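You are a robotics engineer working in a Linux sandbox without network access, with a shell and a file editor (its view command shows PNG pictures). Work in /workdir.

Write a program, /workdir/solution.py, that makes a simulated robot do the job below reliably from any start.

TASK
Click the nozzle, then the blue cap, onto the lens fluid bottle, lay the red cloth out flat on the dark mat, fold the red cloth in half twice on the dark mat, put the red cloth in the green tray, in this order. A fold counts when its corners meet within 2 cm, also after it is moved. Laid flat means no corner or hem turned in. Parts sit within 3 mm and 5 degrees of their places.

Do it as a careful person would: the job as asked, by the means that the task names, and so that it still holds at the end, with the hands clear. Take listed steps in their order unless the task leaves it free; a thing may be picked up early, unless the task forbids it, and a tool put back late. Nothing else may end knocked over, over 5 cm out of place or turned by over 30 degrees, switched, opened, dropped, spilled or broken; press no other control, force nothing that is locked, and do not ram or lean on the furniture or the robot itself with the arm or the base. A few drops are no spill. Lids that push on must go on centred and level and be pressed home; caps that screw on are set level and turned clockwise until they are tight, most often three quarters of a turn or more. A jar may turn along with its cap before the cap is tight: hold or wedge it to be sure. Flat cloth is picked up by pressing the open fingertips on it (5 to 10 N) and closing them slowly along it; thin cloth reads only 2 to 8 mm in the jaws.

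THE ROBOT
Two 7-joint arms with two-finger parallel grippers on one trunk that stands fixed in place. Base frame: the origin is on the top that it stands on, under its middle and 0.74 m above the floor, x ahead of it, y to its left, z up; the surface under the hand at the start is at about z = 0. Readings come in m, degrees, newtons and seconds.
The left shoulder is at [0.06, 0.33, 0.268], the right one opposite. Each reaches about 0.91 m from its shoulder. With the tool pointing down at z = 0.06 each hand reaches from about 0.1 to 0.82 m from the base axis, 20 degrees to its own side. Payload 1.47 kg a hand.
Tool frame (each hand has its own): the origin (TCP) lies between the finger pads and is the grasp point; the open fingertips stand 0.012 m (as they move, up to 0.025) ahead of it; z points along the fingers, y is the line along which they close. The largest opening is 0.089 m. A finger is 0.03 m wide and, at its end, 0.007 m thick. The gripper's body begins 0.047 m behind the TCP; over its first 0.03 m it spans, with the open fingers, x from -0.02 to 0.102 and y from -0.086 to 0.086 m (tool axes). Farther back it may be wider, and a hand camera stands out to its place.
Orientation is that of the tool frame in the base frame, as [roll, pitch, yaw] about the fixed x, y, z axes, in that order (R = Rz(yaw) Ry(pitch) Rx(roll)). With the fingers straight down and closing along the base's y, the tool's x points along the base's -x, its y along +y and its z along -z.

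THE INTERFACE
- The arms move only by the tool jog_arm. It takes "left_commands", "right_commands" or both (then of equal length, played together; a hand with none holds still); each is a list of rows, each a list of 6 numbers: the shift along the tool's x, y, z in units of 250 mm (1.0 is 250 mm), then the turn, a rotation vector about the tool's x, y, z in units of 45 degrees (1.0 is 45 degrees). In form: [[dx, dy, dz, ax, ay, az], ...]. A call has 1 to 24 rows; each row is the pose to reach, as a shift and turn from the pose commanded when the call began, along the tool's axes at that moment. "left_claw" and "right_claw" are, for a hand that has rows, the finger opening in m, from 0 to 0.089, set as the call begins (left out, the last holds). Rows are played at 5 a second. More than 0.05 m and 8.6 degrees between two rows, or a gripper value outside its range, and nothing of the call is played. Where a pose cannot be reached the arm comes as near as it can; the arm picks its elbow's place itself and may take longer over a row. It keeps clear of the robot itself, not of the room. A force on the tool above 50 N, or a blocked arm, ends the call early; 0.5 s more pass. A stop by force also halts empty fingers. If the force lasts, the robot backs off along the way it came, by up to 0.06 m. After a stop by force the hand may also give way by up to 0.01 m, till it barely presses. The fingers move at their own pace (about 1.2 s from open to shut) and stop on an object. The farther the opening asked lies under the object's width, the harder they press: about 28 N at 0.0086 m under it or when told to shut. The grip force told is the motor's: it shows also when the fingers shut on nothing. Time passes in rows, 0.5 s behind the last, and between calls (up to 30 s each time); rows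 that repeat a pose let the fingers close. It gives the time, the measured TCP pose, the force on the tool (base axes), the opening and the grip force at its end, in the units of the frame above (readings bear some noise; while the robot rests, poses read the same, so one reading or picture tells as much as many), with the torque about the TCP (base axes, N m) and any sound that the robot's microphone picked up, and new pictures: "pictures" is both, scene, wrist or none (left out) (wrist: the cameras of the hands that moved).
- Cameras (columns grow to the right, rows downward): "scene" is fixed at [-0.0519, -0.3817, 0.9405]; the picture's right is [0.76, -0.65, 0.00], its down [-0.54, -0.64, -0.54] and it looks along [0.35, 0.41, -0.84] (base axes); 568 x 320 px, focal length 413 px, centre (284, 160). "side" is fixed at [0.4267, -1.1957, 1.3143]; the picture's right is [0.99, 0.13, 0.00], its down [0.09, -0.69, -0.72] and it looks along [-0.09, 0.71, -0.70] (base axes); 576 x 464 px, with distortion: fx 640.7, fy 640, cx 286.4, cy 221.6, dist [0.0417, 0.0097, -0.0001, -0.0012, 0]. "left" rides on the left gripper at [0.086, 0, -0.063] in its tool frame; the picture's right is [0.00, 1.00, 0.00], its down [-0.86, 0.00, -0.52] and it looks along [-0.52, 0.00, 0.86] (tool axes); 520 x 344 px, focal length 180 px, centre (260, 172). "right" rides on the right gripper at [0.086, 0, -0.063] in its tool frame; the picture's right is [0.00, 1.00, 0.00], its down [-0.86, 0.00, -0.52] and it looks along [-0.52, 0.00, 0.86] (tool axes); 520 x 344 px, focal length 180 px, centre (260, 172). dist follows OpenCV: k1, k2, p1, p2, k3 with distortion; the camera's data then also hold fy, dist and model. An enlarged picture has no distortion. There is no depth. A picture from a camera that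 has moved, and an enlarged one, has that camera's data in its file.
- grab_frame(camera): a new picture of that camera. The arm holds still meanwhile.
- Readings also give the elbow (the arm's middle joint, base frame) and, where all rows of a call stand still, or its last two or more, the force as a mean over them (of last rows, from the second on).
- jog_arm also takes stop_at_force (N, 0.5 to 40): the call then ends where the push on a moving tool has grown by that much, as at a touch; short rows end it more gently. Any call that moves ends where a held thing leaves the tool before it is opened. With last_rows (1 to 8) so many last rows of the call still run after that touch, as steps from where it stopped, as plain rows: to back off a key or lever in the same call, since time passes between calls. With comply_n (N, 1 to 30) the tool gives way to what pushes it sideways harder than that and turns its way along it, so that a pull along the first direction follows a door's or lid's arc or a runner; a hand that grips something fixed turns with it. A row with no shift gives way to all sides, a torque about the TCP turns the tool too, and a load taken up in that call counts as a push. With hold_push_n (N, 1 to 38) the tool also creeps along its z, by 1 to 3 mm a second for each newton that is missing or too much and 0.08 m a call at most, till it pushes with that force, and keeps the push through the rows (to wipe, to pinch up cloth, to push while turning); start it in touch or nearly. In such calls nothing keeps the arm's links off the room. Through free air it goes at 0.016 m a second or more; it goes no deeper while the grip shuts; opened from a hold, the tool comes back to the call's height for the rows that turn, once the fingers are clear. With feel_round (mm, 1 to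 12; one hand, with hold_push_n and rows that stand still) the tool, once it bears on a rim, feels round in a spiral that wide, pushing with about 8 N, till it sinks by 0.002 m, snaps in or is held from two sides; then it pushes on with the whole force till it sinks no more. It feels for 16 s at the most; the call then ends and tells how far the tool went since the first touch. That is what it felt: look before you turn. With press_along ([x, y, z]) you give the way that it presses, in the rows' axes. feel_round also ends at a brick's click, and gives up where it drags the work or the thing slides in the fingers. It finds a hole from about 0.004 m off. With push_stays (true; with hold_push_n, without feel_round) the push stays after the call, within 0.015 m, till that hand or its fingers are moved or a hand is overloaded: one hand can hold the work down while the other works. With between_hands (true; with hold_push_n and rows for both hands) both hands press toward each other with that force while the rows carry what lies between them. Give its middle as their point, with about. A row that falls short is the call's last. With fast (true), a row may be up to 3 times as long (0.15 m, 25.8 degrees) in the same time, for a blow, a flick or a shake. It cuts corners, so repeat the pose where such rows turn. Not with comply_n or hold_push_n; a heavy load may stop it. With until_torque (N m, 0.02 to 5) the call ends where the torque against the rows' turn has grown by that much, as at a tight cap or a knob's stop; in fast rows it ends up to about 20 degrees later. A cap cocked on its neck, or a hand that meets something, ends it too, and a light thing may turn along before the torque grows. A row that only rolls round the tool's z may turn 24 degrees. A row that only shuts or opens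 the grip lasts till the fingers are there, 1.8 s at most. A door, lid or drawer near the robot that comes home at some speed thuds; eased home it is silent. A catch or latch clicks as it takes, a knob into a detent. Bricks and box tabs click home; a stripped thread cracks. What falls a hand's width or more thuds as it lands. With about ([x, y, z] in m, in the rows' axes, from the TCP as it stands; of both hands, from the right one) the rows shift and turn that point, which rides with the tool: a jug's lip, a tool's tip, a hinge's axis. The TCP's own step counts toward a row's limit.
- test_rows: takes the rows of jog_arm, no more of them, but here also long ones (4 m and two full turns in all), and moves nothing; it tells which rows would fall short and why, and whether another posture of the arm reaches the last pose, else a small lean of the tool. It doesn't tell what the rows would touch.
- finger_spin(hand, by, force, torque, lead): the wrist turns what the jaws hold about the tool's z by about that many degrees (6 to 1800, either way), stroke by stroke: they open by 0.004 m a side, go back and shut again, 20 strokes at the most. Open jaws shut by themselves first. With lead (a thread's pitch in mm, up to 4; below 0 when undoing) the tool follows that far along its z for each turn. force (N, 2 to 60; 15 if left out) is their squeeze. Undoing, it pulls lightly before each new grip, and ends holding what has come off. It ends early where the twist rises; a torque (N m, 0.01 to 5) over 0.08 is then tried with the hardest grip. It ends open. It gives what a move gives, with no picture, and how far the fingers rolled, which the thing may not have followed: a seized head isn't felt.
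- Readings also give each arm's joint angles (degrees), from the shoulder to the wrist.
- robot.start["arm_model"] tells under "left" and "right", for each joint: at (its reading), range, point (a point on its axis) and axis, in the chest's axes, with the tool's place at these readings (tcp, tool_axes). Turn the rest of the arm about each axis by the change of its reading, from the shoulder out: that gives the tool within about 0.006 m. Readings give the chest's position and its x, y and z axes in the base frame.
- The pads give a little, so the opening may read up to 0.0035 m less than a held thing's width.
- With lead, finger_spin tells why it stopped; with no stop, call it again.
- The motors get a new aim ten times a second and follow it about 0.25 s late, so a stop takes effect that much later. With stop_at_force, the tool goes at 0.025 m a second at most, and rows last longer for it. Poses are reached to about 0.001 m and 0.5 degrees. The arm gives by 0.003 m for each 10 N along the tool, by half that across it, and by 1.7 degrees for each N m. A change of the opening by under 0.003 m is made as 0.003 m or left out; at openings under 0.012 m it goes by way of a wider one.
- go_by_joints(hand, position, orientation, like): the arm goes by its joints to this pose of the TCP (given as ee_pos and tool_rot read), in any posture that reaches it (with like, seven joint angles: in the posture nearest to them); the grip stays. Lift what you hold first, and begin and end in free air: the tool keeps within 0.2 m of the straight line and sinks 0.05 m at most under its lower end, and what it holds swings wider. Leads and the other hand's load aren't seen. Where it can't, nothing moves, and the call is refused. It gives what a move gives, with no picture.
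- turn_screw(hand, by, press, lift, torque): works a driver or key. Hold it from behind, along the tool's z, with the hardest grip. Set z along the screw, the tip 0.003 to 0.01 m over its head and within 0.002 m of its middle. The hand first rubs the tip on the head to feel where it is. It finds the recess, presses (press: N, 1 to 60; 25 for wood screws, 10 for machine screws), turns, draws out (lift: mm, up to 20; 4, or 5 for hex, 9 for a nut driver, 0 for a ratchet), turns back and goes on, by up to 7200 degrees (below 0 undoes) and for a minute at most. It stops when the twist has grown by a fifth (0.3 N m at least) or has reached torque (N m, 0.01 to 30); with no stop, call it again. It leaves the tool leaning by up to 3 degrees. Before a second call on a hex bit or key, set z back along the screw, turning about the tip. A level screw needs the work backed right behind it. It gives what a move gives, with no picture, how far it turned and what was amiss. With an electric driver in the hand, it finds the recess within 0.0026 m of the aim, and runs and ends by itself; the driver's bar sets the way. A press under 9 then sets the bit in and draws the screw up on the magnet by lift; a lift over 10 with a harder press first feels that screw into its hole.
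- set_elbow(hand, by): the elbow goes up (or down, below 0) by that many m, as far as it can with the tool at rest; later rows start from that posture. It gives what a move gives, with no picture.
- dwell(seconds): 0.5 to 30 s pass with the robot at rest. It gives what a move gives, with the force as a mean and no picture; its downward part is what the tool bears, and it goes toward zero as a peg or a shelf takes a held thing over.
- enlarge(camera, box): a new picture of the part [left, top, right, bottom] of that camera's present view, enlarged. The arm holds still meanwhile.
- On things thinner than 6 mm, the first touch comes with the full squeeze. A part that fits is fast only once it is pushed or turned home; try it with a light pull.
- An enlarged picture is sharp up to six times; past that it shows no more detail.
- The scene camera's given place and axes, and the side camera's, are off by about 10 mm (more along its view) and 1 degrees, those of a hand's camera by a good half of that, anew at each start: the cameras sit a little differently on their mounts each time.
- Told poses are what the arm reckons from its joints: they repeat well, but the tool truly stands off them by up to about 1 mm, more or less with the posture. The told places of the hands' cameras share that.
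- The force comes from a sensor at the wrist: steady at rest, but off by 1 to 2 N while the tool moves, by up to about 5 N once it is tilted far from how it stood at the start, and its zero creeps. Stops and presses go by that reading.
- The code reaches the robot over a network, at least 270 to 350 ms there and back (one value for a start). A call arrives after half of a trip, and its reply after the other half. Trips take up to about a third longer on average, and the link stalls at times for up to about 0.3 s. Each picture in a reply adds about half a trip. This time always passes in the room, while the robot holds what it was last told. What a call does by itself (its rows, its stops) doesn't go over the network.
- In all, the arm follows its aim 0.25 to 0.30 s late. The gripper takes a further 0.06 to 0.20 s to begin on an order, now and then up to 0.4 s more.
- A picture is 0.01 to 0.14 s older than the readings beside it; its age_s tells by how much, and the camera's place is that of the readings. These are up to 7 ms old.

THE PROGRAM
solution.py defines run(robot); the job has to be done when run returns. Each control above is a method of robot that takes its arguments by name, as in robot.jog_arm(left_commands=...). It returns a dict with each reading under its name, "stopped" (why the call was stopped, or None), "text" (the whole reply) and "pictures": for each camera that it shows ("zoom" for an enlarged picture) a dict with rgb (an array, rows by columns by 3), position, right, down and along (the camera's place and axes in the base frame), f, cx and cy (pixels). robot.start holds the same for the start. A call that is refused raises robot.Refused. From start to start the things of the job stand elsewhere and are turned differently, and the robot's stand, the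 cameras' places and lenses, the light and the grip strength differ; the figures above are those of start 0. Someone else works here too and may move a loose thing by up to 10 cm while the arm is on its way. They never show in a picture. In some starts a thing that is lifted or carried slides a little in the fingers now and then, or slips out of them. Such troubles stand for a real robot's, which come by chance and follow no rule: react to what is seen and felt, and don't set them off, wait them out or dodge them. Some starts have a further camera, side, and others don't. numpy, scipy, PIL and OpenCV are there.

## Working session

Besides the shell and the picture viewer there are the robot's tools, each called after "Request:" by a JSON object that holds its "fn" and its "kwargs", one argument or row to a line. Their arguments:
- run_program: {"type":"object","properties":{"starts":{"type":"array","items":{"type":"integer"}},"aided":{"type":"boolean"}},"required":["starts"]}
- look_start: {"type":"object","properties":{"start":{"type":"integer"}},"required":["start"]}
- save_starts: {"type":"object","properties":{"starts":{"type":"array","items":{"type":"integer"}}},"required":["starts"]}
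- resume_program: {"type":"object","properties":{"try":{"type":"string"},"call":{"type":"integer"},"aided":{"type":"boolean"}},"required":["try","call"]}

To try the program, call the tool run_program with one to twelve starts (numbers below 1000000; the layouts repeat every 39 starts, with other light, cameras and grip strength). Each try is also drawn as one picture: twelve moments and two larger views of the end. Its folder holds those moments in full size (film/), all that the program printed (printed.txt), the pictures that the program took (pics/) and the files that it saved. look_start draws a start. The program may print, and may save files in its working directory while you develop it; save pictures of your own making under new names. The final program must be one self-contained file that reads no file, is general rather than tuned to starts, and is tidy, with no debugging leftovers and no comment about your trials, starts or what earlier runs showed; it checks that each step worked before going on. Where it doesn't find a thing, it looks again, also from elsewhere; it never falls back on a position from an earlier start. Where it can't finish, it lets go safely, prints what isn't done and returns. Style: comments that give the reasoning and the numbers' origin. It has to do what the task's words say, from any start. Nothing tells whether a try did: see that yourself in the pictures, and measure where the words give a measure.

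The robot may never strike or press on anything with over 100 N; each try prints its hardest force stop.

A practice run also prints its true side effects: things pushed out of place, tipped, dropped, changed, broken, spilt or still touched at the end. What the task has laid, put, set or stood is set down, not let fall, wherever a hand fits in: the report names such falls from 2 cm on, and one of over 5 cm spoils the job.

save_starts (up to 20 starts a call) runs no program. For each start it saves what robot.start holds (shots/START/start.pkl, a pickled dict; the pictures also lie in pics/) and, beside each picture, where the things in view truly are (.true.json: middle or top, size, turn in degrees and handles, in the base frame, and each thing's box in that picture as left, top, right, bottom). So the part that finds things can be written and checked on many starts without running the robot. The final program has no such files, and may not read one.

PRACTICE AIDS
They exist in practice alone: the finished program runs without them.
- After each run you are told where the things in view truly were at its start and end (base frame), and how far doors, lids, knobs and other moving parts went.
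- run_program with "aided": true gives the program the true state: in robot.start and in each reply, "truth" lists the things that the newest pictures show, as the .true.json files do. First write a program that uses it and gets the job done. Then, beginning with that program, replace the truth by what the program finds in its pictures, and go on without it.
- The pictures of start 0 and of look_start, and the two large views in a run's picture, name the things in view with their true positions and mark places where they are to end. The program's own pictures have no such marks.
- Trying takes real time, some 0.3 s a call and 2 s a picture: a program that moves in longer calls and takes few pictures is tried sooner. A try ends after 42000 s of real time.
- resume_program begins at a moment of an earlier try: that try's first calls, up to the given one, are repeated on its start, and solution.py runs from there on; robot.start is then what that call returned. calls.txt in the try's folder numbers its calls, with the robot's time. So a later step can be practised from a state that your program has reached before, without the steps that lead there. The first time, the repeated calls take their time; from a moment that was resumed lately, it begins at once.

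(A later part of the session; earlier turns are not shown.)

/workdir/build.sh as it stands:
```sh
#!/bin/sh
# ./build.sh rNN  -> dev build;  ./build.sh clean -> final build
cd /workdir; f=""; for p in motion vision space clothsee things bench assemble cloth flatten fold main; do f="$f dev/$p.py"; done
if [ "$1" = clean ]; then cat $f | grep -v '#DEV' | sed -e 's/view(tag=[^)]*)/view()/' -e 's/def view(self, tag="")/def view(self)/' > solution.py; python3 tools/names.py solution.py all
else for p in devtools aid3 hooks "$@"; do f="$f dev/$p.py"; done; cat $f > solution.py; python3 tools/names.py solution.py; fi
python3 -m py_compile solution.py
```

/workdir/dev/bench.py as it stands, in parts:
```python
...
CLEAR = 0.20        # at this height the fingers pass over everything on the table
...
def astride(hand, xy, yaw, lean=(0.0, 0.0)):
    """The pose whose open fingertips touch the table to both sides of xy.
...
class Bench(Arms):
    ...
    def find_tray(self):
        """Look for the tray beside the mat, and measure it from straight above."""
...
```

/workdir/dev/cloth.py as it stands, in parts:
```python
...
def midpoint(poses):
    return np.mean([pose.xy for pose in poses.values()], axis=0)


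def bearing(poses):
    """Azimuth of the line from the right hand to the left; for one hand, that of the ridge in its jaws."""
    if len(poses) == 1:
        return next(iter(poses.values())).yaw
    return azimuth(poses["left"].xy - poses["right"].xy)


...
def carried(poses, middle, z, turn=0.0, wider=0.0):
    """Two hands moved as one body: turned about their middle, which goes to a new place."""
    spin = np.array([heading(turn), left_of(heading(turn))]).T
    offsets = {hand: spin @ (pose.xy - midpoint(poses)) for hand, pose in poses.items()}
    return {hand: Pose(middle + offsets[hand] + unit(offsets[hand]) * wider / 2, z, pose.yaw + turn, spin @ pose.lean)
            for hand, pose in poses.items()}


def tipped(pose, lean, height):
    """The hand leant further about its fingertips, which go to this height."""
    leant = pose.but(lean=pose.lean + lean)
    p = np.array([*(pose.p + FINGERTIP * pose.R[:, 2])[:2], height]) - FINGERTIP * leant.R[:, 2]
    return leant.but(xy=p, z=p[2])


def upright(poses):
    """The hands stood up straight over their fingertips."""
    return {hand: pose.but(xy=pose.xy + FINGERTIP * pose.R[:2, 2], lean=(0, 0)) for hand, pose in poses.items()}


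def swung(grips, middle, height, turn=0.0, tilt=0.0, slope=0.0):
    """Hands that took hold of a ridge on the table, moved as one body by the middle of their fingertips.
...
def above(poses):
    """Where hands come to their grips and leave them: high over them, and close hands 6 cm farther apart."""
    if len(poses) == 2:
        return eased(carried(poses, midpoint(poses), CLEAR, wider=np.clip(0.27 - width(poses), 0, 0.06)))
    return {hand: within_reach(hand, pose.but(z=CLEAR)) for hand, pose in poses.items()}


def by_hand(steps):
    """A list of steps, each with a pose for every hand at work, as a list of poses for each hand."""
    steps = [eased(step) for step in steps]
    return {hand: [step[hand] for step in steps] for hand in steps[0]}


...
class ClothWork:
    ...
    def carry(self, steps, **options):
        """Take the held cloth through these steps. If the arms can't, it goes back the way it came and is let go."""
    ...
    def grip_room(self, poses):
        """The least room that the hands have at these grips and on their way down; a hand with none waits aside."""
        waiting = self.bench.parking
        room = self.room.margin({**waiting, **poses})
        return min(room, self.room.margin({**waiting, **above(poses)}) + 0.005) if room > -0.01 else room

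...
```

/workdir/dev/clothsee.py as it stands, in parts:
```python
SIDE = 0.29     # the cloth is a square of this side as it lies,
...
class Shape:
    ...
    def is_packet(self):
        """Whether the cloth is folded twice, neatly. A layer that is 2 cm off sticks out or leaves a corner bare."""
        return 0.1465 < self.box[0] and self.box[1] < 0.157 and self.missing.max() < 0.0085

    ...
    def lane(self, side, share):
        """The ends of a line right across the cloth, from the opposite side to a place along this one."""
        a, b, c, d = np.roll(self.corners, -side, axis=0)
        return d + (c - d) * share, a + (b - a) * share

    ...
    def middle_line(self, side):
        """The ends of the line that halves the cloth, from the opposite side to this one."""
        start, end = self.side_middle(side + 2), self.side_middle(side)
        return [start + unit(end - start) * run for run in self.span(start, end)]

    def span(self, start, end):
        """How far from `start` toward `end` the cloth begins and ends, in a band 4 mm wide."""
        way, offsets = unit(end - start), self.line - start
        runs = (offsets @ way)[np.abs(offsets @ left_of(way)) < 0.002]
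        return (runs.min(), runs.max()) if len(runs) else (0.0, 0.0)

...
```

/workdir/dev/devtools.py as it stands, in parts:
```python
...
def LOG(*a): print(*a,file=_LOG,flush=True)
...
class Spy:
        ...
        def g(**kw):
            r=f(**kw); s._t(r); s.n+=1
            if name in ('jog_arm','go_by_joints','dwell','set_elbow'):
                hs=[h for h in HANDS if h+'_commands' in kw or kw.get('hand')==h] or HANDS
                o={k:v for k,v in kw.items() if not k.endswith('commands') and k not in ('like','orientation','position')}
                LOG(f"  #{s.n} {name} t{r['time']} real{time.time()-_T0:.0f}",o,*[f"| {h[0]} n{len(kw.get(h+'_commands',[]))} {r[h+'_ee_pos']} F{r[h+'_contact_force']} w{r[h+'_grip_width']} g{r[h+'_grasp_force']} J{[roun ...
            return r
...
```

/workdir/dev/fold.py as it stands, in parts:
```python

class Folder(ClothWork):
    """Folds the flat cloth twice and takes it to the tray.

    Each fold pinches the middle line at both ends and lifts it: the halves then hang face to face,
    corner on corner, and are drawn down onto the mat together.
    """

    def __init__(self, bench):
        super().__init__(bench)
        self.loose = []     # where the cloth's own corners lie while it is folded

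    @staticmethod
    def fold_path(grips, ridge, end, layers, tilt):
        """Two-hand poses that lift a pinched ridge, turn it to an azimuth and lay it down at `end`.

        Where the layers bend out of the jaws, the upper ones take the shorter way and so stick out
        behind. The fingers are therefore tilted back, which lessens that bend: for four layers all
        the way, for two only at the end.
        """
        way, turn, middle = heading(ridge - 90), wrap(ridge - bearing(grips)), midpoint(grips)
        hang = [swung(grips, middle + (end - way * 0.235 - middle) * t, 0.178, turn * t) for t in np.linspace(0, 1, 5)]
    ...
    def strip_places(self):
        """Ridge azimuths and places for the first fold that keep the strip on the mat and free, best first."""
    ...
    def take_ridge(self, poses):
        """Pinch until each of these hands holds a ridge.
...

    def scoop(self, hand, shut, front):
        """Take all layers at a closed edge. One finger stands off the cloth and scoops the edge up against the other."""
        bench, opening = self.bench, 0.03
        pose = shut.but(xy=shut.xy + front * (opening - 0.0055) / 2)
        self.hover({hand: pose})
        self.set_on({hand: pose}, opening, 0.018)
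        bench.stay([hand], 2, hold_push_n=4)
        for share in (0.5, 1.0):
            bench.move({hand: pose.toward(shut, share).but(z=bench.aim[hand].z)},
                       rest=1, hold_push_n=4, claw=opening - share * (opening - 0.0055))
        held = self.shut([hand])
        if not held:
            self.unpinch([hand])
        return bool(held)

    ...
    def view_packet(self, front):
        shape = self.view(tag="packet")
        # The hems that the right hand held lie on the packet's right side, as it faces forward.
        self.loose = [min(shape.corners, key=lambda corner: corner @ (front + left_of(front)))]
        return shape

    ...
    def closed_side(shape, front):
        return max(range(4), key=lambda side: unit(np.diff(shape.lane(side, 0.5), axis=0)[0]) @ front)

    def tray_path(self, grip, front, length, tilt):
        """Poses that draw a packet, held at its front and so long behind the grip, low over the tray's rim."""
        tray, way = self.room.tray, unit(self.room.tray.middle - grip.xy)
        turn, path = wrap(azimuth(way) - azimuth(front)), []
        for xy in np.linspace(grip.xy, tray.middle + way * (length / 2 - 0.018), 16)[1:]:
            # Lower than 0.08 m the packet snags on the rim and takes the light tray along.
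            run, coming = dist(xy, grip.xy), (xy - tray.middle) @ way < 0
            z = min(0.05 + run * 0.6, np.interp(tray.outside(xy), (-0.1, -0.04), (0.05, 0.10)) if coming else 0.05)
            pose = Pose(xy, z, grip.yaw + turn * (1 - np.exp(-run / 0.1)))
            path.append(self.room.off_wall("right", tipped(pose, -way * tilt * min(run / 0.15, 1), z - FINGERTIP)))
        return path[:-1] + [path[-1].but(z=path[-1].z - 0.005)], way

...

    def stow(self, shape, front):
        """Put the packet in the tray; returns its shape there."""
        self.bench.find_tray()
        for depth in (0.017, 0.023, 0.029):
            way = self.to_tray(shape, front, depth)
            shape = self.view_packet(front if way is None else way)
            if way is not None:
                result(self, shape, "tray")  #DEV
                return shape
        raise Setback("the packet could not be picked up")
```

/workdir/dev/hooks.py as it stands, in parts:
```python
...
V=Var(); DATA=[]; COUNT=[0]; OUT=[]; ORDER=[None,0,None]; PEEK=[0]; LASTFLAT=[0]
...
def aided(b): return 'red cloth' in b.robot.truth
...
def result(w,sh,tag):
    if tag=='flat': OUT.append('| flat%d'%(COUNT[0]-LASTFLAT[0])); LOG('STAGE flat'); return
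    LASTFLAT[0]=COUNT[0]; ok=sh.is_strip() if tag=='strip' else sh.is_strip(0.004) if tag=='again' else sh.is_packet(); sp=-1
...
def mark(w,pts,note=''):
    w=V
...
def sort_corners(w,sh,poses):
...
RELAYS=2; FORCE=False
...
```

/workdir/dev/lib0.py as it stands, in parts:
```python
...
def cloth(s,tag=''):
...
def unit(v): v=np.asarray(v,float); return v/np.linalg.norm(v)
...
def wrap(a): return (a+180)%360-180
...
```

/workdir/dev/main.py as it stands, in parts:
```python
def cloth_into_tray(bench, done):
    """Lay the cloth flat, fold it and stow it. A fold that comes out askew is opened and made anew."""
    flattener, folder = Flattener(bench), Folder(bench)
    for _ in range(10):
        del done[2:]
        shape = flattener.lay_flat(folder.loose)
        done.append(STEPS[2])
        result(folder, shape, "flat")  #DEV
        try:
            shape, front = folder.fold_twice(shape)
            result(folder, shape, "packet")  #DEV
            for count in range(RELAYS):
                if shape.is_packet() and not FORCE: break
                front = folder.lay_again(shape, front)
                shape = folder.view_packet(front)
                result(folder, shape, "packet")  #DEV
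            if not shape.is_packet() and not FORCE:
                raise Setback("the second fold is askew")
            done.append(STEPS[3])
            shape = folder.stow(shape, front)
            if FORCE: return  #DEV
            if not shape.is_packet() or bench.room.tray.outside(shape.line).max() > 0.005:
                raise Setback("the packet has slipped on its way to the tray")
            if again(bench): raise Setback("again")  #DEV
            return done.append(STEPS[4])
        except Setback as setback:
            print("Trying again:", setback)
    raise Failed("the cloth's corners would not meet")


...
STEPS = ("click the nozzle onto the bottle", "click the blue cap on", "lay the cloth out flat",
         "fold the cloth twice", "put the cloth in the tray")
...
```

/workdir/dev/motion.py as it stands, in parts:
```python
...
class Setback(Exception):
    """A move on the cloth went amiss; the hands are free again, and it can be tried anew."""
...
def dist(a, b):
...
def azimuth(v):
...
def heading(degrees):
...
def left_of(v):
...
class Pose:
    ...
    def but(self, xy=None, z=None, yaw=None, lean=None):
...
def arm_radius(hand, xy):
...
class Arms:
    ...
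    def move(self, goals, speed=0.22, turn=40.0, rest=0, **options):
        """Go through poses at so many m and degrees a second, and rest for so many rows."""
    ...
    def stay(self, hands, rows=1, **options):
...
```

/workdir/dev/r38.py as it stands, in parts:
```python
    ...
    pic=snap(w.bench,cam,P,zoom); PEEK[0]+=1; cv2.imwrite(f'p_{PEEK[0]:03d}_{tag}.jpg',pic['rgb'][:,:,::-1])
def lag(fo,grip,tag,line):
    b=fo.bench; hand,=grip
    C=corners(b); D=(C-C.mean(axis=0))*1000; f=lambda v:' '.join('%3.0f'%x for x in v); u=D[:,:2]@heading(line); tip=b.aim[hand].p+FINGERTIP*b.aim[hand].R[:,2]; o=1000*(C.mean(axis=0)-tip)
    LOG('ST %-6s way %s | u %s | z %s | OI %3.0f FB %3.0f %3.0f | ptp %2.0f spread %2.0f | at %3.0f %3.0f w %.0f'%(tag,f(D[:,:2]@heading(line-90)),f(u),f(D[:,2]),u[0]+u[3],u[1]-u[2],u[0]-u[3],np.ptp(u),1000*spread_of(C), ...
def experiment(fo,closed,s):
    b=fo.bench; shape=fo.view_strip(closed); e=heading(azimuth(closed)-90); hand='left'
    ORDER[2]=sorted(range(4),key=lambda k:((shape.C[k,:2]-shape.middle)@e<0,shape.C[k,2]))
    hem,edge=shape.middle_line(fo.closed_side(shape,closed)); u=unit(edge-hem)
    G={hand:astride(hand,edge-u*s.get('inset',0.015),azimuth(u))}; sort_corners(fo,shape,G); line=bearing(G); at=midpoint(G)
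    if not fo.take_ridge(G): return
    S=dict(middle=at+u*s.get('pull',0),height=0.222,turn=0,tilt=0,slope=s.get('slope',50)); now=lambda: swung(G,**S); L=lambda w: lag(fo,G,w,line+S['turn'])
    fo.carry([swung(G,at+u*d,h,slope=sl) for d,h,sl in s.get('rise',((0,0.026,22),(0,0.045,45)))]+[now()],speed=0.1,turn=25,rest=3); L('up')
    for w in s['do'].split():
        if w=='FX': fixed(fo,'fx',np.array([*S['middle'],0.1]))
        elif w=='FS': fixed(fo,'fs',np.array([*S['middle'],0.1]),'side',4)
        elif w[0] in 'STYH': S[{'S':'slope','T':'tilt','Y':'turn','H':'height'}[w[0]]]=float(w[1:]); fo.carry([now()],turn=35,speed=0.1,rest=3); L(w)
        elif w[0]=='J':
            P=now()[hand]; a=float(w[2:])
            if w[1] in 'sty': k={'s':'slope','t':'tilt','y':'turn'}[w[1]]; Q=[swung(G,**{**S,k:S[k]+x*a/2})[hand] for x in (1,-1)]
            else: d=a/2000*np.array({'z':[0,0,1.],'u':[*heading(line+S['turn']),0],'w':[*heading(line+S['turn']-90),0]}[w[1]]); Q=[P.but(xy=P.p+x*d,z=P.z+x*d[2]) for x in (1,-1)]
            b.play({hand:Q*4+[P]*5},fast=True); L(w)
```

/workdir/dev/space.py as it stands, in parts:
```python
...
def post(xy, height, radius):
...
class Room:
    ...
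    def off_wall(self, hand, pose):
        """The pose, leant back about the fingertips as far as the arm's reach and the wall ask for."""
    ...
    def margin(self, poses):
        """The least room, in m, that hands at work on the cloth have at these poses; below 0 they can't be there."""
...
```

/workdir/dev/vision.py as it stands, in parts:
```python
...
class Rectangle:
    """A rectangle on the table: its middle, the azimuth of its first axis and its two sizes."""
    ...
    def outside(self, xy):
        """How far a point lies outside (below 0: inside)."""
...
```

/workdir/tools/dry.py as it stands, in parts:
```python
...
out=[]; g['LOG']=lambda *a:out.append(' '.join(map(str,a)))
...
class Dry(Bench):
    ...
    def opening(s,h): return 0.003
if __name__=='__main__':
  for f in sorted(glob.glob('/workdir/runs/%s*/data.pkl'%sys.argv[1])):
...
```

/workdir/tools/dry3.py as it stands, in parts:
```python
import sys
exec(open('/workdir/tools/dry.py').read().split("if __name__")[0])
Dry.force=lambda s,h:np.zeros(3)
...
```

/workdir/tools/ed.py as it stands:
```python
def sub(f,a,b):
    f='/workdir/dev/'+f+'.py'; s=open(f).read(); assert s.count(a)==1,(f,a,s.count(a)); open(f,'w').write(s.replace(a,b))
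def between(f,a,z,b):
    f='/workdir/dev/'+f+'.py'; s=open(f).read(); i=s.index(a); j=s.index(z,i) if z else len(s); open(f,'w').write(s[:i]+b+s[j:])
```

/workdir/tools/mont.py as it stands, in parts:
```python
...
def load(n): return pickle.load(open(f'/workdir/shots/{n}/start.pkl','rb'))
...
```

View /workdir/views/s.png

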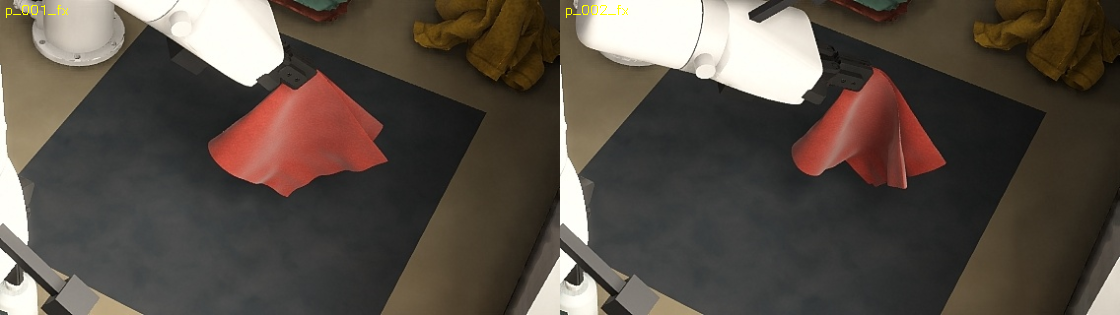

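```bash
cd /workdir; python3 - <<'EOF'
import glob,json
for s in range(39):
    T={}
    for f in glob.glob(f'/workdir/shots/{s}/pics/*.true.json'):
        for t in json.load(open(f))['things']: T[t['name']]=t
    M=T['dark mat']['top']; t=T['green tray']; B=T['lens fluid bottle']['centre']
    print('%2d M %.3f %.2f | T %.2f %5.2f y%3.0f | B %.2f %5.2f'%(s,M[0],M[1],*t['centre'][:2],(t['yaw']+45)%90-45,*B[:2]),end='\n' if s%2 else '   ||   ')
EOF
```

```text
 0 M 0.405 0.23 | T 0.55 -0.07 y 17 | B 0.31 -0.10   ||    1 M 0.355 0.23 | T 0.50 -0.17 y 12 | B 0.26 -0.08
 2 M 0.405 0.13 | T 0.56 -0.26 y  8 | B 0.34 -0.17   ||    3 M 0.405 0.18 | T 0.60 -0.20 y -1 | B 0.36 -0.09
 4 M 0.405 0.18 | T 0.55 -0.21 y  5 | B 0.33 -0.09   ||    5 M 0.405 0.18 | T 0.52 -0.09 y  6 | B 0.13  0.04
 6 M 0.405 0.08 | T 0.59 -0.20 y  2 | B 0.09 -0.08   ||    7 M 0.355 0.18 | T 0.53 -0.22 y-25 | B 0.28 -0.09
 8 M 0.405 0.18 | T 0.55 -0.12 y 16 | B 0.14 -0.05   ||    9 M 0.405 0.18 | T 0.58 -0.10 y 20 | B 0.30 -0.08
10 M 0.355 0.23 | T 0.53 -0.14 y -4 | B 0.24 -0.10   ||   11 M 0.405 0.23 | T 0.58 -0.10 y  1 | B 0.41 -0.06
12 M 0.355 0.23 | T 0.47 -0.16 y  5 | B 0.28 -0.05   ||   13 M 0.355 0.23 | T 0.55 -0.09 y 10 | B 0.07 -0.14
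14 M 0.405 0.18 | T 0.56 -0.13 y -1 | B 0.36 -0.19   ||   15 M 0.355 0.13 | T 0.48 -0.17 y-16 | B 0.13 -0.22
16 M 0.405 0.23 | T 0.57 -0.14 y 27 | B 0.32 -0.03   ||   17 M 0.355 0.23 | T 0.51 -0.10 y 26 | B 0.29 -0.05
18 M 0.405 0.18 | T 0.55 -0.17 y 10 | B 0.34 -0.11   ||   19 M 0.405 0.18 | T 0.57 -0.17 y 23 | B 0.21 -0.08
20 M 0.355 0.23 | T 0.49 -0.10 y 12 | B 0.20 -0.10   ||   21 M 0.405 0.18 | T 0.55 -0.16 y-20 | B 0.03 -0.10
22 M 0.405 0.23 | T 0.51 -0.05 y -3 | B 0.32 -0.14   ||   23 M 0.405 0.08 | T 0.53 -0.35 y  0 | B 0.26 -0.20
24 M 0.355 0.23 | T 0.52 -0.08 y 34 | B 0.25 -0.06   ||   25 M 0.355 0.23 | T 0.52 -0.12 y 20 | B 0.31 -0.04
26 M 0.405 0.18 | T 0.54 -0.18 y 13 | B 0.13 -0.02   ||   27 M 0.355 0.23 | T 0.50 -0.11 y 21 | B 0.23 -0.03
28 M 0.355 0.23 | T 0.53 -0.17 y -5 | B 0.22 -0.05   ||   29 M 0.405 0.08 | T 0.54 -0.22 y-21 | B 0.09 -0.15
30 M 0.405 0.13 | T 0.45 -0.15 y-10 | B 0.12 -0.23   ||   31 M 0.405 0.18 | T 0.54 -0.15 y -8 | B 0.10  0.03
32 M 0.405 0.18 | T 0.54 -0.16 y -9 | B 0.33 -0.10   ||   33 M 0.405 0.18 | T 0.57 -0.09 y-17 | B 0.12 -0.12
34 M 0.355 0.23 | T 0.51 -0.05 y-20 | B 0.28 -0.11   ||   35 M 0.405 0.23 | T 0.57 -0.10 y 18 | B 0.37 -0.11
36 M 0.405 0.18 | T 0.58 -0.22 y  3 | B 0.39 -0.12   ||   37 M 0.405 0.23 | T 0.60 -0.12 y  7 | B 0.32 -0.06
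38 M 0.405 0.23 | T 0.59 -0.09 y 10 | B 0.17 -0.12   ||   
```

```bash
cd /workdir && cat > /tmp/e.py <<'EOF'
exec(open('/workdir/tools/ed.py').read())
sub('cloth','''        return next(iter(poses.values())).yaw
''','''        return 45 + wrap(next(iter(poses.values())).yaw - 45, 180)
''')
between('fold','''    @staticmethod
    def packet_path''','''    def scoop(''','''    def packet_path(self, grip, place):
        """Poses that lift the cloth by its middle, take it to a place and lay it down there, that point ahead."""
        (hand,), way, middle = grip, heading(place.course), midpoint(upright(grip))
        turn, end = wrap(place.course + 90 - bearing(grip)), place.middle + way * 0.088
        # The ridge slopes as it rises; at 48 degrees the corners hang straight under the fingers. The
        # right hand stays short of that, where its wrist would be straight and the arm would swing about.
        slope = 50 if hand == "left" else 40
        hang = [swung(grip, middle, height, slope=slope * share) for height, share in ((0.026, 0.45), (0.045, 0.9))] \\
            + [swung(grip, middle + (end - way * 0.28 - middle) * t, 0.222, turn * t, slope=slope) for t in (0, 0.5, 1)]
        # The distance before the last place, the height (the corners hang 0.19 m under the fingers), and
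        # how far the hand has come round to lay the ridge level.
        steps = ((0.268, 0.185, 0), (0.198, 0.16, 0), (0.068, 0.055, 0.5), (0, 0.014, 1))
        lay = [swung(grip, end - way * before, place.floor + height, turn - 45 * share, place.tilt * share, slope * (1 - share))
               for before, height, share in steps]
        if place.floor and V.now.get("carry") == "drag":  #DEV
            mid = end - way * 0.16  #DEV
            hang = [swung(grip, middle + (mid - middle) * t, h, turn * t - 45 * s, 0, slope * (1 - s)) for t, h, s in ((0.05, 0.055, 0.5), (0.2, 0.135, 0.1), (0.6, 0.135, 0.1), (1, 0.135, 0.1))]; lay = lay[2:]  #DEV
        brush = lay[-1][hand].but(xy=lay[-1][hand].xy + heading(place.course - 45) * 0.022, z=lay[-1][hand].z + 0.002)
        return [[{hand: self.room.off_wall(hand, step[hand])} for step in part] for part in (hang, lay, [{hand: brush}])]

    def places_on_mat(self):
        """Places for the packet on the mat, best first: near the tray and heading for it."""
        mat, tray, options = self.room.mat, self.room.tray, []
        for course in range(-45, 1, 15):
            for middle in mat.middle + np.mgrid[-0.06:0.13:0.03, -0.12:0.1:0.03].reshape(2, -1).T:
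                corners = Rectangle(middle, course + 45, (SIDE / 2, SIDE / 2)).corners()
                if mat.outside(corners).max() < -0.015 and tray.outside(corners).min() > 0.05:
                    cost = abs(wrap(azimuth(tray.middle - middle) - course)) + 100 * dist(middle, tray.middle)
                    options += [(cost - tilt, Place(middle, course, tilt, 0.0)) for tilt in (35, 20)]
        return [place for _, place in sorted(options, key=lambda option: option[0])]

    def places_in_tray(self):
        """Places for the packet in the tray, best first: square with it, a little back to leave the fingers room."""
        tray, options = self.room.tray, []
        for course, tilt in itertools.product(range(-90, 1, 5), (35, 20, 5)):
            middle = tray.middle - heading(course) * 0.004 - heading(course - 45) * 0.012
            options.append((abs(wrap(course + 45 - tray.yaw, 90)) - tilt / 2, Place(middle, course, tilt, 0.004)))
        return [place for _, place in sorted(options, key=lambda option: option[0])]

    def plan_packet(self, grips, places):
        """The first of these places that one of these grips has room for, and that grip; else the pair with most room."""
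        options = []
        for place, grip in itertools.product(places, grips):
            hang, lay, brush = self.packet_path(grip, place)
            # The hanging cloth reaches 0.11 m to either side of the fingers; it must pass the bottle and the arm's post.
            run = np.linspace(place.middle - heading(place.course) * 0.2, place.middle - heading(place.course) * 0.06, 6)
            room = min(np.linalg.norm(run - self.room.things["bottle"], axis=1).min() - 0.125, arm_radius("left", run[0]) - 0.21)
            if room > -0.02:
                room = min(room, self.grip_room(grip), *(self.room.margin({**self.bench.parking, **step}) for step in hang + lay + brush))
            options.append((room, grip, place))
            if room > 0.002:
                break
        room, grip, place = max(options, key=lambda option: option[0])
        LOG("PACKET room %.3f" % room, place, "yaw", [round(p.yaw) for p in grip.values()], "tray %.0f" % wrap(place.course + 45 - self.room.tray.yaw, 90))  #DEV
        if room < -0.008:
            raise Setback("the hand has no room to lay the packet down")
        return grip, place

    def lay_packet(self, grip, place):
        """Hang the cloth from the hand that holds its middle and lay it down; returns the direction of the second fold."""
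        bench = self.bench
        hang, lay, (brush,) = self.packet_path(grip, place)
        self.carry(hang, speed=0.1, turn=25, rest=3)
        lag(self, grip, "hung", place.course + 90)  #DEV
        self.carry(lay, speed=0.12, turn=30, rest=1)
        bench.stay(grip, 2, claw=0.022)
        bench.move(by_hand([brush, carried(brush, midpoint(brush), 0.09)]), speed=0.08)
        bench.move(above(carried(upright(brush), place.middle, CLEAR)))
        lag(self, grip, "free", place.course + 90)  #DEV
        self.room.things["cloth"] = place.middle
        return heading(place.course - 45)

    def fold_again(self, shape, closed):
        """Fold the strip to a packet; returns the direction of the new fold, or None if the grip was poor.

        Only the middle of the strip's closed edge is held, which is the middle of the whole cloth. All four
        corners are equally far from it, so they hang together, and both layers sag alike.
        """
        hem, edge = shape.middle_line(self.closed_side(shape, closed))
        across = unit(edge - hem)
        grip, place = self.plan_packet([{"left": astride("left", edge - across * 0.015, azimuth(across))}], self.places_on_mat())
        mark(self, [p.xy for p in grip.values()], "fold2"); sort_corners(self, shape, grip)  #DEV
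        return self.lay_packet(grip, place) if self.take_ridge(grip) else None

    def move_packet(self, shape, front, hand, places):
        """Take a packet up by the corner at which it was held and lay it down anew; returns its new front, or None."""
        corner = max(shape.corners, key=lambda corner: corner @ (front + left_of(front)))
        front = unit(np.diff(shape.lane(self.closed_side(shape, front), 0.5), axis=0)[0])
        start = corner - left_of(front) * 0.017 - front * 0.05
        xy = start + front * (shape.span(start, start + front)[1] - 0.017)
        grips = [{hand: self.room.off_wall(hand, astride(hand, xy, azimuth(front) + turn))} for turn in (90, -90)]
        grip, place = self.plan_packet(grips, places)
        mark(self, [xy], "move")  #DEV
        return self.lay_packet(grip, place) if self.scoop(hand, tipped(grip[hand], -front * 10, 0), front) else None

''')
between('fold','    def tray_path(','','''    def stow(self, shape, front):
        """Put the packet in the tray; returns its shape there and its front."""
        for _ in range(3):
            moved = self.move_packet(shape, front, "right", self.places_in_tray())
            shape = self.view_packet(front if moved is None else moved)
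            if moved is not None:
                result(self, shape, "tray")  #DEV
                return shape, moved
        raise Setback("the packet could not be picked up")
''')
sub('fold','''

class Folder(ClothWork):''','''
# Where a packet is laid: its middle, the azimuth toward its held corner, the hand's last tilt and the floor's height.
Place = collections.namedtuple("Place", "middle course tilt floor")


class Folder(ClothWork):''')
between('main','            for count in range(RELAYS)','            if FORCE: return','''            for count in range(RELAYS):
                if shape.is_packet() and not FORCE: break
                moved = folder.move_packet(shape, front, "left", folder.places_on_mat())
                front = front if moved is None else moved
                shape = folder.view_packet(front)
                result(folder, shape, "packet")  #DEV
            if not shape.is_packet() and not FORCE:
                raise Setback("the second fold is askew")
            done.append(STEPS[3])
            bench.find_tray()
            V.now["carry"] = "drag"  #DEV
            shape, front = folder.stow(shape, front)
            V.now["carry"] = "hang"  #DEV
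            shape, front = folder.stow(shape, front)  #DEV
''')
between('hooks','def lag(','',open('/workdir/dev/r38.py').read().split('def lag(')[1].split('def experiment')[0].join(['def lag(','']).replace("hand,=grip\n","hand,=grip\n    if not aided(b): return\n"))
EOF
python3 /tmp/e.py; echo "UNTIL=520; FORCE=True; RELAYS=1" > dev/r36.py; ./build.sh r36; sed -n 12,40p tools/dry.py | cut -c1-220
cat > tools/dry4.py <<'EOF'
import sys
exec(open('/workdir/tools/dry.py').read().split("if __name__")[0])
for st in range(39):
    b=Dry(st); fo=Folder(b); out.clear(); t0=time.time(); row=[]
    try:
        ridge,end=fo.strip_places()[0]
        g['V'].now['carry']='hang'
        grip,p=fo.plan_packet([{'left':astride('left',end,ridge-90)}],fo.places_on_mat()); xy=p.middle+heading(p.course)*0.088
        for c in ('drag','hang'):
            g['V'].now['carry']=c
            grip,p=fo.plan_packet([{'right':b.room.off_wall('right',astride('right',xy,p.course-45+t))} for t in (90,-90)],fo.places_in_tray()); xy=p.middle+heading(p.course)*0.088
    except Setback as e: row.append('NO')
    print(st,*[re.sub(r'PACKET|Place\(middle=array|floor.*?\)|\s+',' ',l) +'|' for l in out if l.startswith('PACKET')],*row,'%.1fs'%(time.time()-t0))
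EOF
python3 tools/dry4.py | sed -E 's/ +/ /g; s/course=/c/g; s/tilt=/t/g; s/room //g; s/\(\[ ?(-?0\.[0-9]{1,2})[0-9]* ?, (-?0\.[0-9]{0,2})[0-9]* ?\]\)/\1 \2/g'
```

```text
        s.parking={'left':Pose((0.26,max(0.48,r.mat.middle[1]+0.36)),0.28,10),'right':Pose((0.33,-0.27),0.30,0)}; s.aim=dict(s.parking); s.worst=1; s.reading=collections.defaultdict(float)
    def play(s,paths,claw=None,**o):
        for i in range(0,len(next(iter(paths.values()))),2):
            m=s.room.margin({**s.aim,**{h:p[i] for h,p in paths.items()}})
            if m<s.worst: s.worst=m; s.at={h:(p[i].p.round(2),round(p[i].yaw)) for h,p in paths.items()}
        for h,p in paths.items(): s.aim[h]=p[-1]
        return True
    def go(s,h,p): s.aim[h]=p; return True
    def can_go(s,g): return True
    def touch(s,h,p,t=0): s.aim[h]=p
    def opening(s,h): return 0.003
if __name__=='__main__':
  for f in sorted(glob.glob('/workdir/runs/%s*/data.pkl'%sys.argv[1])):
    st=int(f.split('start')[1].split('/')[0]); row=[]
    for d in pickle.load(open(f,'rb')):
        if 'mid' not in d: continue
        b=Dry(st); sh=find_cloth(Picture(d['pic'],d['mount']),b.room.mat,d['mid'],0.26); C=np.array(d['truth']['own_corners'])
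        for t in sh.tips: q=np.linalg.norm(C[:,:2]-t.xy,axis=1); t.k=int(np.argmin(q)) if q.min()<0.011 else None
        b=Dry(st); fl=Flattener(b); fo=Folder(b); out.clear(); V.now['stand']=True; t0=time.time()
        fo.view=lambda tag:sh
        if d['tag']=='strip': r=('F2' if fo.fold_again(sh,heading(35)) is not None else 'noF2')
        elif d['tag']=='packet': r=('T'+[l for l in out if l.startswith('CARRY')][0][10:] if fo.to_tray(sh,heading(-60)) is not None else 'noT')
        elif d['tag']=='flat':
            it=iter([sh]); fl.view=lambda tag:next(it)
            try: fl.lay_flat(); r='F1' if fo.fold_once(sh) is not None else 'noF1'
            except StopIteration:
                p=[l for l in out if l.startswith(('PAIR','SWEEP','SLIDE'))]; r=('sw'+'x'*(len(p)-1) if p[-1].startswith('SW') else 'SLIDE' if p[-1].startswith('SL') else 'p'+''.join(x[0] for x in p[-1].split()[1:3])+('o
        else: continue
        if len(row)>15 and r[0] in 'ps': continue
0 0.002 0.43 0.14, c-30, t35, yaw [35] tray -2| 0.005 0.54 -0.06, c-35, t20, yaw [15] tray -7| 0.003 0.54 -0.06, c-30, t20, yaw [10] tray -2| 0.4s
1 0.004 0.41 0.17, c-45, t35, yaw [35] tray -12| 0.002 0.49 -0.15, c-50, t5, yaw [0] tray -17| 0.003 0.50 -0.15, c-90, t5, yaw [-5] tray 33| 1.6s
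2 0.008 0.37 0.04, c-45, t35, yaw [35] tray -8| 0.001 0.56 -0.24, c-55, t5, yaw [0] tray -18| 0.002 0.57 -0.25, c-90, t5, yaw [-10] tray 37| 1.6s
3 0.002 0.40 0.06, c-45, t35, yaw [35] tray 1| -0.001 0.60 -0.18, c-65, t5, yaw [0] tray -19| -0.002 0.59 -0.18, c-50, t20, yaw [-20] tray -4| 1.9s
4 0.003 0.40 0.09, c-45, t35, yaw [35] tray -5| -0.001 0.54 -0.19, c-60, t5, yaw [0] tray -20| -0.001 0.54 -0.19, c-60, t5, yaw [-15] tray -20| 1.6s
5 0.017 0.43 0.24, c-45, t35, yaw [35] tray -6| 0.004 0.51 -0.07, c-35, t35, yaw [0] tray 4| 0.002 0.51 -0.07, c-40, t35, yaw [10] tray -1| 0.3s
6 0.014 0.37 0.02, c-45, t35, yaw [35] tray -2| 0.001 0.59 -0.18, c-60, t5, yaw [0] tray -17| -0.001 0.59 -0.18, c-50, t20, yaw [-15] tray -7| 2.4s
7 0.014 0.38 0.06, c-45, t20, yaw [35] tray 25| 0.006 0.53 -0.20, c-70, t20, yaw [0] tray 0| 0.004 0.53 -0.20, c-70, t20, yaw [-25] tray 0| 0.3s
8 0.004 0.43 0.18, c-45, t35, yaw [35] tray -16| 0.002 0.54 -0.11, c-30, t20, yaw [0] tray -1| 0.005 0.54 -0.11, c-30, t35, yaw [15] tray -1| 0.3s
9 0.005 0.40 0.12, c-45, t20, yaw [35] tray -20| 0.002 0.59 -0.08, c-90, t5, yaw [0] tray 25| 0.003 0.59 -0.08, c-90, t5, yaw [-45] tray 25| 2.1s
10 0.004 0.41 0.2, c-45, t35, yaw [35] tray 4| 0.006 0.52 -0.12, c-50, t20, yaw [0] tray -1| 0.006 0.52 -0.12, c-50, t20, yaw [-5] tray -1| 0.4s
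11 0.017 0.43 0.14, c-45, t20, yaw [35] tray -1| 0.001 0.57 -0.08, c-60, t5, yaw [0] tray -16| 0.001 0.57 -0.08, c-60, t5, yaw [-15] tray -16| 1.9s
12 0.004 0.41 0.17, c-45, t35, yaw [35] tray -5| -0.002 0.47 -0.14, c-60, t5, yaw [0] tray -20| -0.002 0.47 -0.14, c-60, t5, yaw [-15] tray -20| 1.5s
13 0.008 0.41 0.23, c-45, t35, yaw [35] tray -10| -0.002 0.54 -0.06, c-60, t5, yaw [0] tray -25| -0.002 0.55 -0.07, c-90, t5, yaw [165] tray 35| 2.7s
14 0.005 0.40 0.12, c-45, t20, yaw [35] tray 1| 0.008 0.56 -0.11, c-45, t20, yaw [0] tray 1| -0.002 0.56 -0.11, c-65, t5, yaw [180] tray -19| 1.4s
15 0.005 0.41 0.16, c-45, t35, yaw [35] tray 16| 0.003 0.47 -0.15, c-60, t35, yaw [0] tray 1| 0.003 0.47 -0.15, c-60, t35, yaw [-15] tray 1| 0.2s
16 0.017 0.43 0.17, c-45, t35, yaw [35] tray -27| 0.005 0.57 -0.13, c-90, t20, yaw [0] tray 18| 0.005 0.57 -0.13, c-90, t20, yaw [-45] tray 18| 0.7s
17 0.008 0.41 0.23, c-45, t35, yaw [35] tray -26| 0.004 0.51 -0.08, c-90, t20, yaw [0] tray 19| 0.004 0.51 -0.08, c-90, t20, yaw [-45] tray 19| 0.8s
18 0.006 0.37 0.06, c-45, t20, yaw [35] tray -10| 0.001 0.54 -0.15, c-50, t5, yaw [0] tray -15| 0.002 0.55 -0.16, c-90, t5, yaw [-5] tray 35| 1.6s
19 0.005 0.40 0.12, c-45, t35, yaw [35] tray -23| 0.004 0.56 -0.16, c-40, t5, yaw [0] tray -18| 0.005 0.56 -0.16, c-20, t20, yaw [5] tray 2| 0.9s
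20 0.008 0.41 0.23, c-45, t35, yaw [35] tray -12| 0.003 0.48 -0.08, c-35, t35, yaw [0] tray -2| 0.003 0.48 -0.08, c-35, t35, yaw [10] tray -2| 0.2s
21 0.005 0.43 0.18, c-45, t35, yaw [35] tray 20| 0.002 0.54 -0.14, c-65, t35, yaw [0] tray 0| 0.006 0.54 -0.14, c-65, t20, yaw [-20] tray 0| 0.3s
22 0.002 0.40 0.26, c-45, t35, yaw [35] tray 3| 0.005 0.51 -0.03, c-45, t35, yaw [0] tray 3| 0.005 0.51 -0.03, c-45, t35, yaw [0] tray 3| 0.2s
23 0.006 0.37 -0.01, c-45, t35, yaw [35] tray 0| 0.002 0.52 -0.33, c-45, t35, yaw [0] tray 0| 0.002 0.52 -0.33, c-45, t35, yaw [0] tray 0| 0.1s
24 0.004 0.41 0.23, c-45, t35, yaw [35] tray -34| 0.013 0.52 -0.07, c-90, t20, yaw [0] tray 11| 0.006 0.52 -0.07, c-90, t20, yaw [-45] tray 11| 0.6s
25 0.004 0.41 0.2, c-45, t35, yaw [35] tray -20| 0.002 0.52 -0.11, c-90, t5, yaw [0] tray 25| 0.002 0.52 -0.11, c-90, t5, yaw [-45] tray 25| 1.8s
26 0.005 0.40 0.12, c-45, t35, yaw [35] tray -13| 0.003 0.53 -0.16, c-30, t35, yaw [0] tray 2| 0.005 0.53 -0.16, c-30, t35, yaw [15] tray 2| 0.2s
27 0.008 0.41 0.23, c-45, t35, yaw [35] tray -21| 0.004 0.49 -0.09, c-40, t5, yaw [0] tray -16| 0.004 0.49 -0.09, c-40, t5, yaw [5] tray -16| 1.0s
28 0.004 0.41 0.17, c-45, t35, yaw [35] tray 5| 0.005 0.52 -0.15, c-50, t20, yaw [0] tray 0| 0.007 0.52 -0.15, c-50, t20, yaw [-5] tray 0| 0.3s
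29 0.006 0.34 0.02, c-45, t35, yaw [35] tray 21| 0.003 0.54 -0.20, c-65, t35, yaw [0] tray 1| 0.003 0.54 -0.20, c-65, t35, yaw [-20] tray 1| 0.1s
30 0.006 0.43 0.16, c-45, t35, yaw [35] tray 10| 0.002 0.44 -0.13, c-55, t35, yaw [0] tray 0| 0.002 0.44 -0.13, c-55, t35, yaw [-10] tray 0| 0.2s
31 0.002 0.46 0.09, c-45, t35, yaw [35] tray 8| 0.003 0.54 -0.13, c-50, t35, yaw [0] tray 3| 0.002 0.54 -0.13, c-50, t35, yaw [-5] tray 3| 0.1s
32 0.007 0.40 0.09, c-45, t20, yaw [35] tray 9| 0.003 0.53 -0.14, c-50, t35, yaw [0] tray 4| 0.007 0.53 -0.14, c-55, t20, yaw [-5] tray -1| 0.3s
33 0.009 0.40 0.27, c-45, t35, yaw [35] tray 17| 0.004 0.57 -0.07, c-60, t20, yaw [0] tray 2| 0.006 0.57 -0.07, c-60, t20, yaw [-15] tray 2| 0.5s
34 0.008 0.41 0.29, c-45, t35, yaw [35] tray 20| 0.005 0.51 -0.03, c-65, t20, yaw [0] tray 0| 0.002 0.51 -0.03, c-65, t35, yaw [160] tray 0| 0.3s
35 0.008 0.40 0.11, c-45, t20, yaw [35] tray -18| 0.003 0.56 -0.08, c-45, t5, yaw [0] tray -18| 0.002 0.58 -0.09, c-90, t5, yaw [180] tray 27| 1.6s
36 0.008 0.40 0.09, c-45, t35, yaw [35] tray -3| 0.000 0.58 -0.20, c-60, t5, yaw [0] tray -18| 0.001 0.58 -0.21, c-90, t5, yaw [-15] tray 42| 1.6s
37 0.002 0.46 0.11, c-45, t35, yaw [35] tray -7| -0.003 0.60 -0.10, c-60, t5, yaw [0] tray -22| -0.003 0.60 -0.10, c-90, t5, yaw [165] tray 38| 2.1s
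38 0.011 0.43 0.14, c-45, t20, yaw [35] tray -10| 0.001 0.58 -0.07, c-55, t5, yaw [0] tray -20| 0.002 0.58 -0.07, c-40, t20, yaw [-10] tray -5| 1.4s
```

```bash
cd /workdir && cat > /tmp/e.py <<'EOF'
exec(open('/workdir/tools/ed.py').read())
sub('fold','            if room > 0.002:\n                break','            if room > (-0.003 if place.floor else 0.002):\n                break')
EOF
python3 /tmp/e.py; ./build.sh r36; python3 tools/dry4.py | sed -E 's/ +/ /g; s/course=/c/g; s/tilt=/t/g; s/room //g; s/\(\[[^]]*\]\)//g; s/yaw \[[^]]*\]//g' | cut -d'|' -f2,3 | tr -s ' ' | paste - - | cut -c1-200
```

```text
 0.005 , c-35, t20, tray -7| 0.001 , c-30, t35, tray -2	 0.002 , c-50, t5, tray -17| 0.002 , c-50, t5, tray -17
 0.001 , c-55, t5, tray -18| 0.001 , c-55, t5, tray -18	 -0.001 , c-65, t5, tray -19| -0.002 , c-50, t20, tray -4
 -0.001 , c-60, t5, tray -20| -0.001 , c-60, t5, tray -20	 0.002 , c-40, t35, tray -1| 0.002 , c-40, t35, tray -1
 -0.002 , c-55, t20, tray -12| -0.004 , c-90, t5, tray 43	 0.001 , c-70, t35, tray 0| -0.003 , c-75, t35, tray -5
 0.001 , c-35, t35, tray -6| 0.003 , c-30, t35, tray -1	 -0.001 , c-90, t20, tray 25| 0.001 , c-40, t5, tray -15
 -0.001 , c-50, t35, tray -1| 0.006 , c-50, t20, tray -1	 0.001 , c-60, t5, tray -16| 0.001 , c-60, t5, tray -16
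 -0.002 , c-60, t5, tray -20| -0.002 , c-60, t5, tray -20	 -0.002 , c-60, t5, tray -25| -0.003 , c-35, t5, tray 0
 0.000 , c-45, t35, tray 1| -0.002 , c-65, t5, tray -19	 0.003 , c-60, t35, tray 1| 0.003 , c-60, t35, tray 1
 -0.001 , c-90, t35, tray 18| -0.001 , c-90, t35, tray 18	 -0.001 , c-90, t35, tray 19| -0.001 , c-90, t35, tray 19
 0.001 , c-50, t5, tray -15| 0.001 , c-50, t5, tray -15	 -0.002 , c-90, t35, tray 22| -0.002 , c-90, t35, tray 22
 0.003 , c-35, t35, tray -2| 0.003 , c-35, t35, tray -2	 0.002 , c-65, t35, tray 0| 0.001 , c-65, t35, tray 0
 0.000 , c-50, t35, tray -2| 0.000 , c-50, t35, tray -2	 0.002 , c-45, t35, tray 0| 0.002 , c-45, t35, tray 0
 0.001 , c-90, t35, tray 11| 0.001 , c-90, t35, tray 11	 -0.001 , c-90, t20, tray 25| -0.001 , c-90, t20, tray 25
 0.003 , c-30, t35, tray 2| 0.005 , c-30, t35, tray 2	 -0.001 , c-40, t20, tray -16| -0.002 , c-40, t20, tray -16
 -0.002 , c-50, t35, tray 0| 0.007 , c-50, t20, tray 0	 0.003 , c-65, t35, tray 1| 0.003 , c-65, t35, tray 1
 0.002 , c-55, t35, tray 0| 0.002 , c-55, t35, tray 0	 -0.000 , c-55, t35, tray -2| -0.000 , c-55, t35, tray -2
 0.001 , c-55, t35, tray -1| 0.001 , c-55, t35, tray -1	 0.000 , c-60, t35, tray 2| -0.001 , c-65, t35, tray -3
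 0.002 , c-65, t35, tray 0| -0.001 , c-65, t35, tray 0	 -0.002 , c-45, t20, tray -18| -0.000 , c-35, t20, tray -8
 0.000 , c-60, t5, tray -18| 0.000 , c-60, t5, tray -18	 -0.003 , c-60, t5, tray -22| -0.003 , c-90, t5, tray 38
 -0.002 , c-50, t20, tray -15| -0.001 , c-35, t20, tray 0	
```

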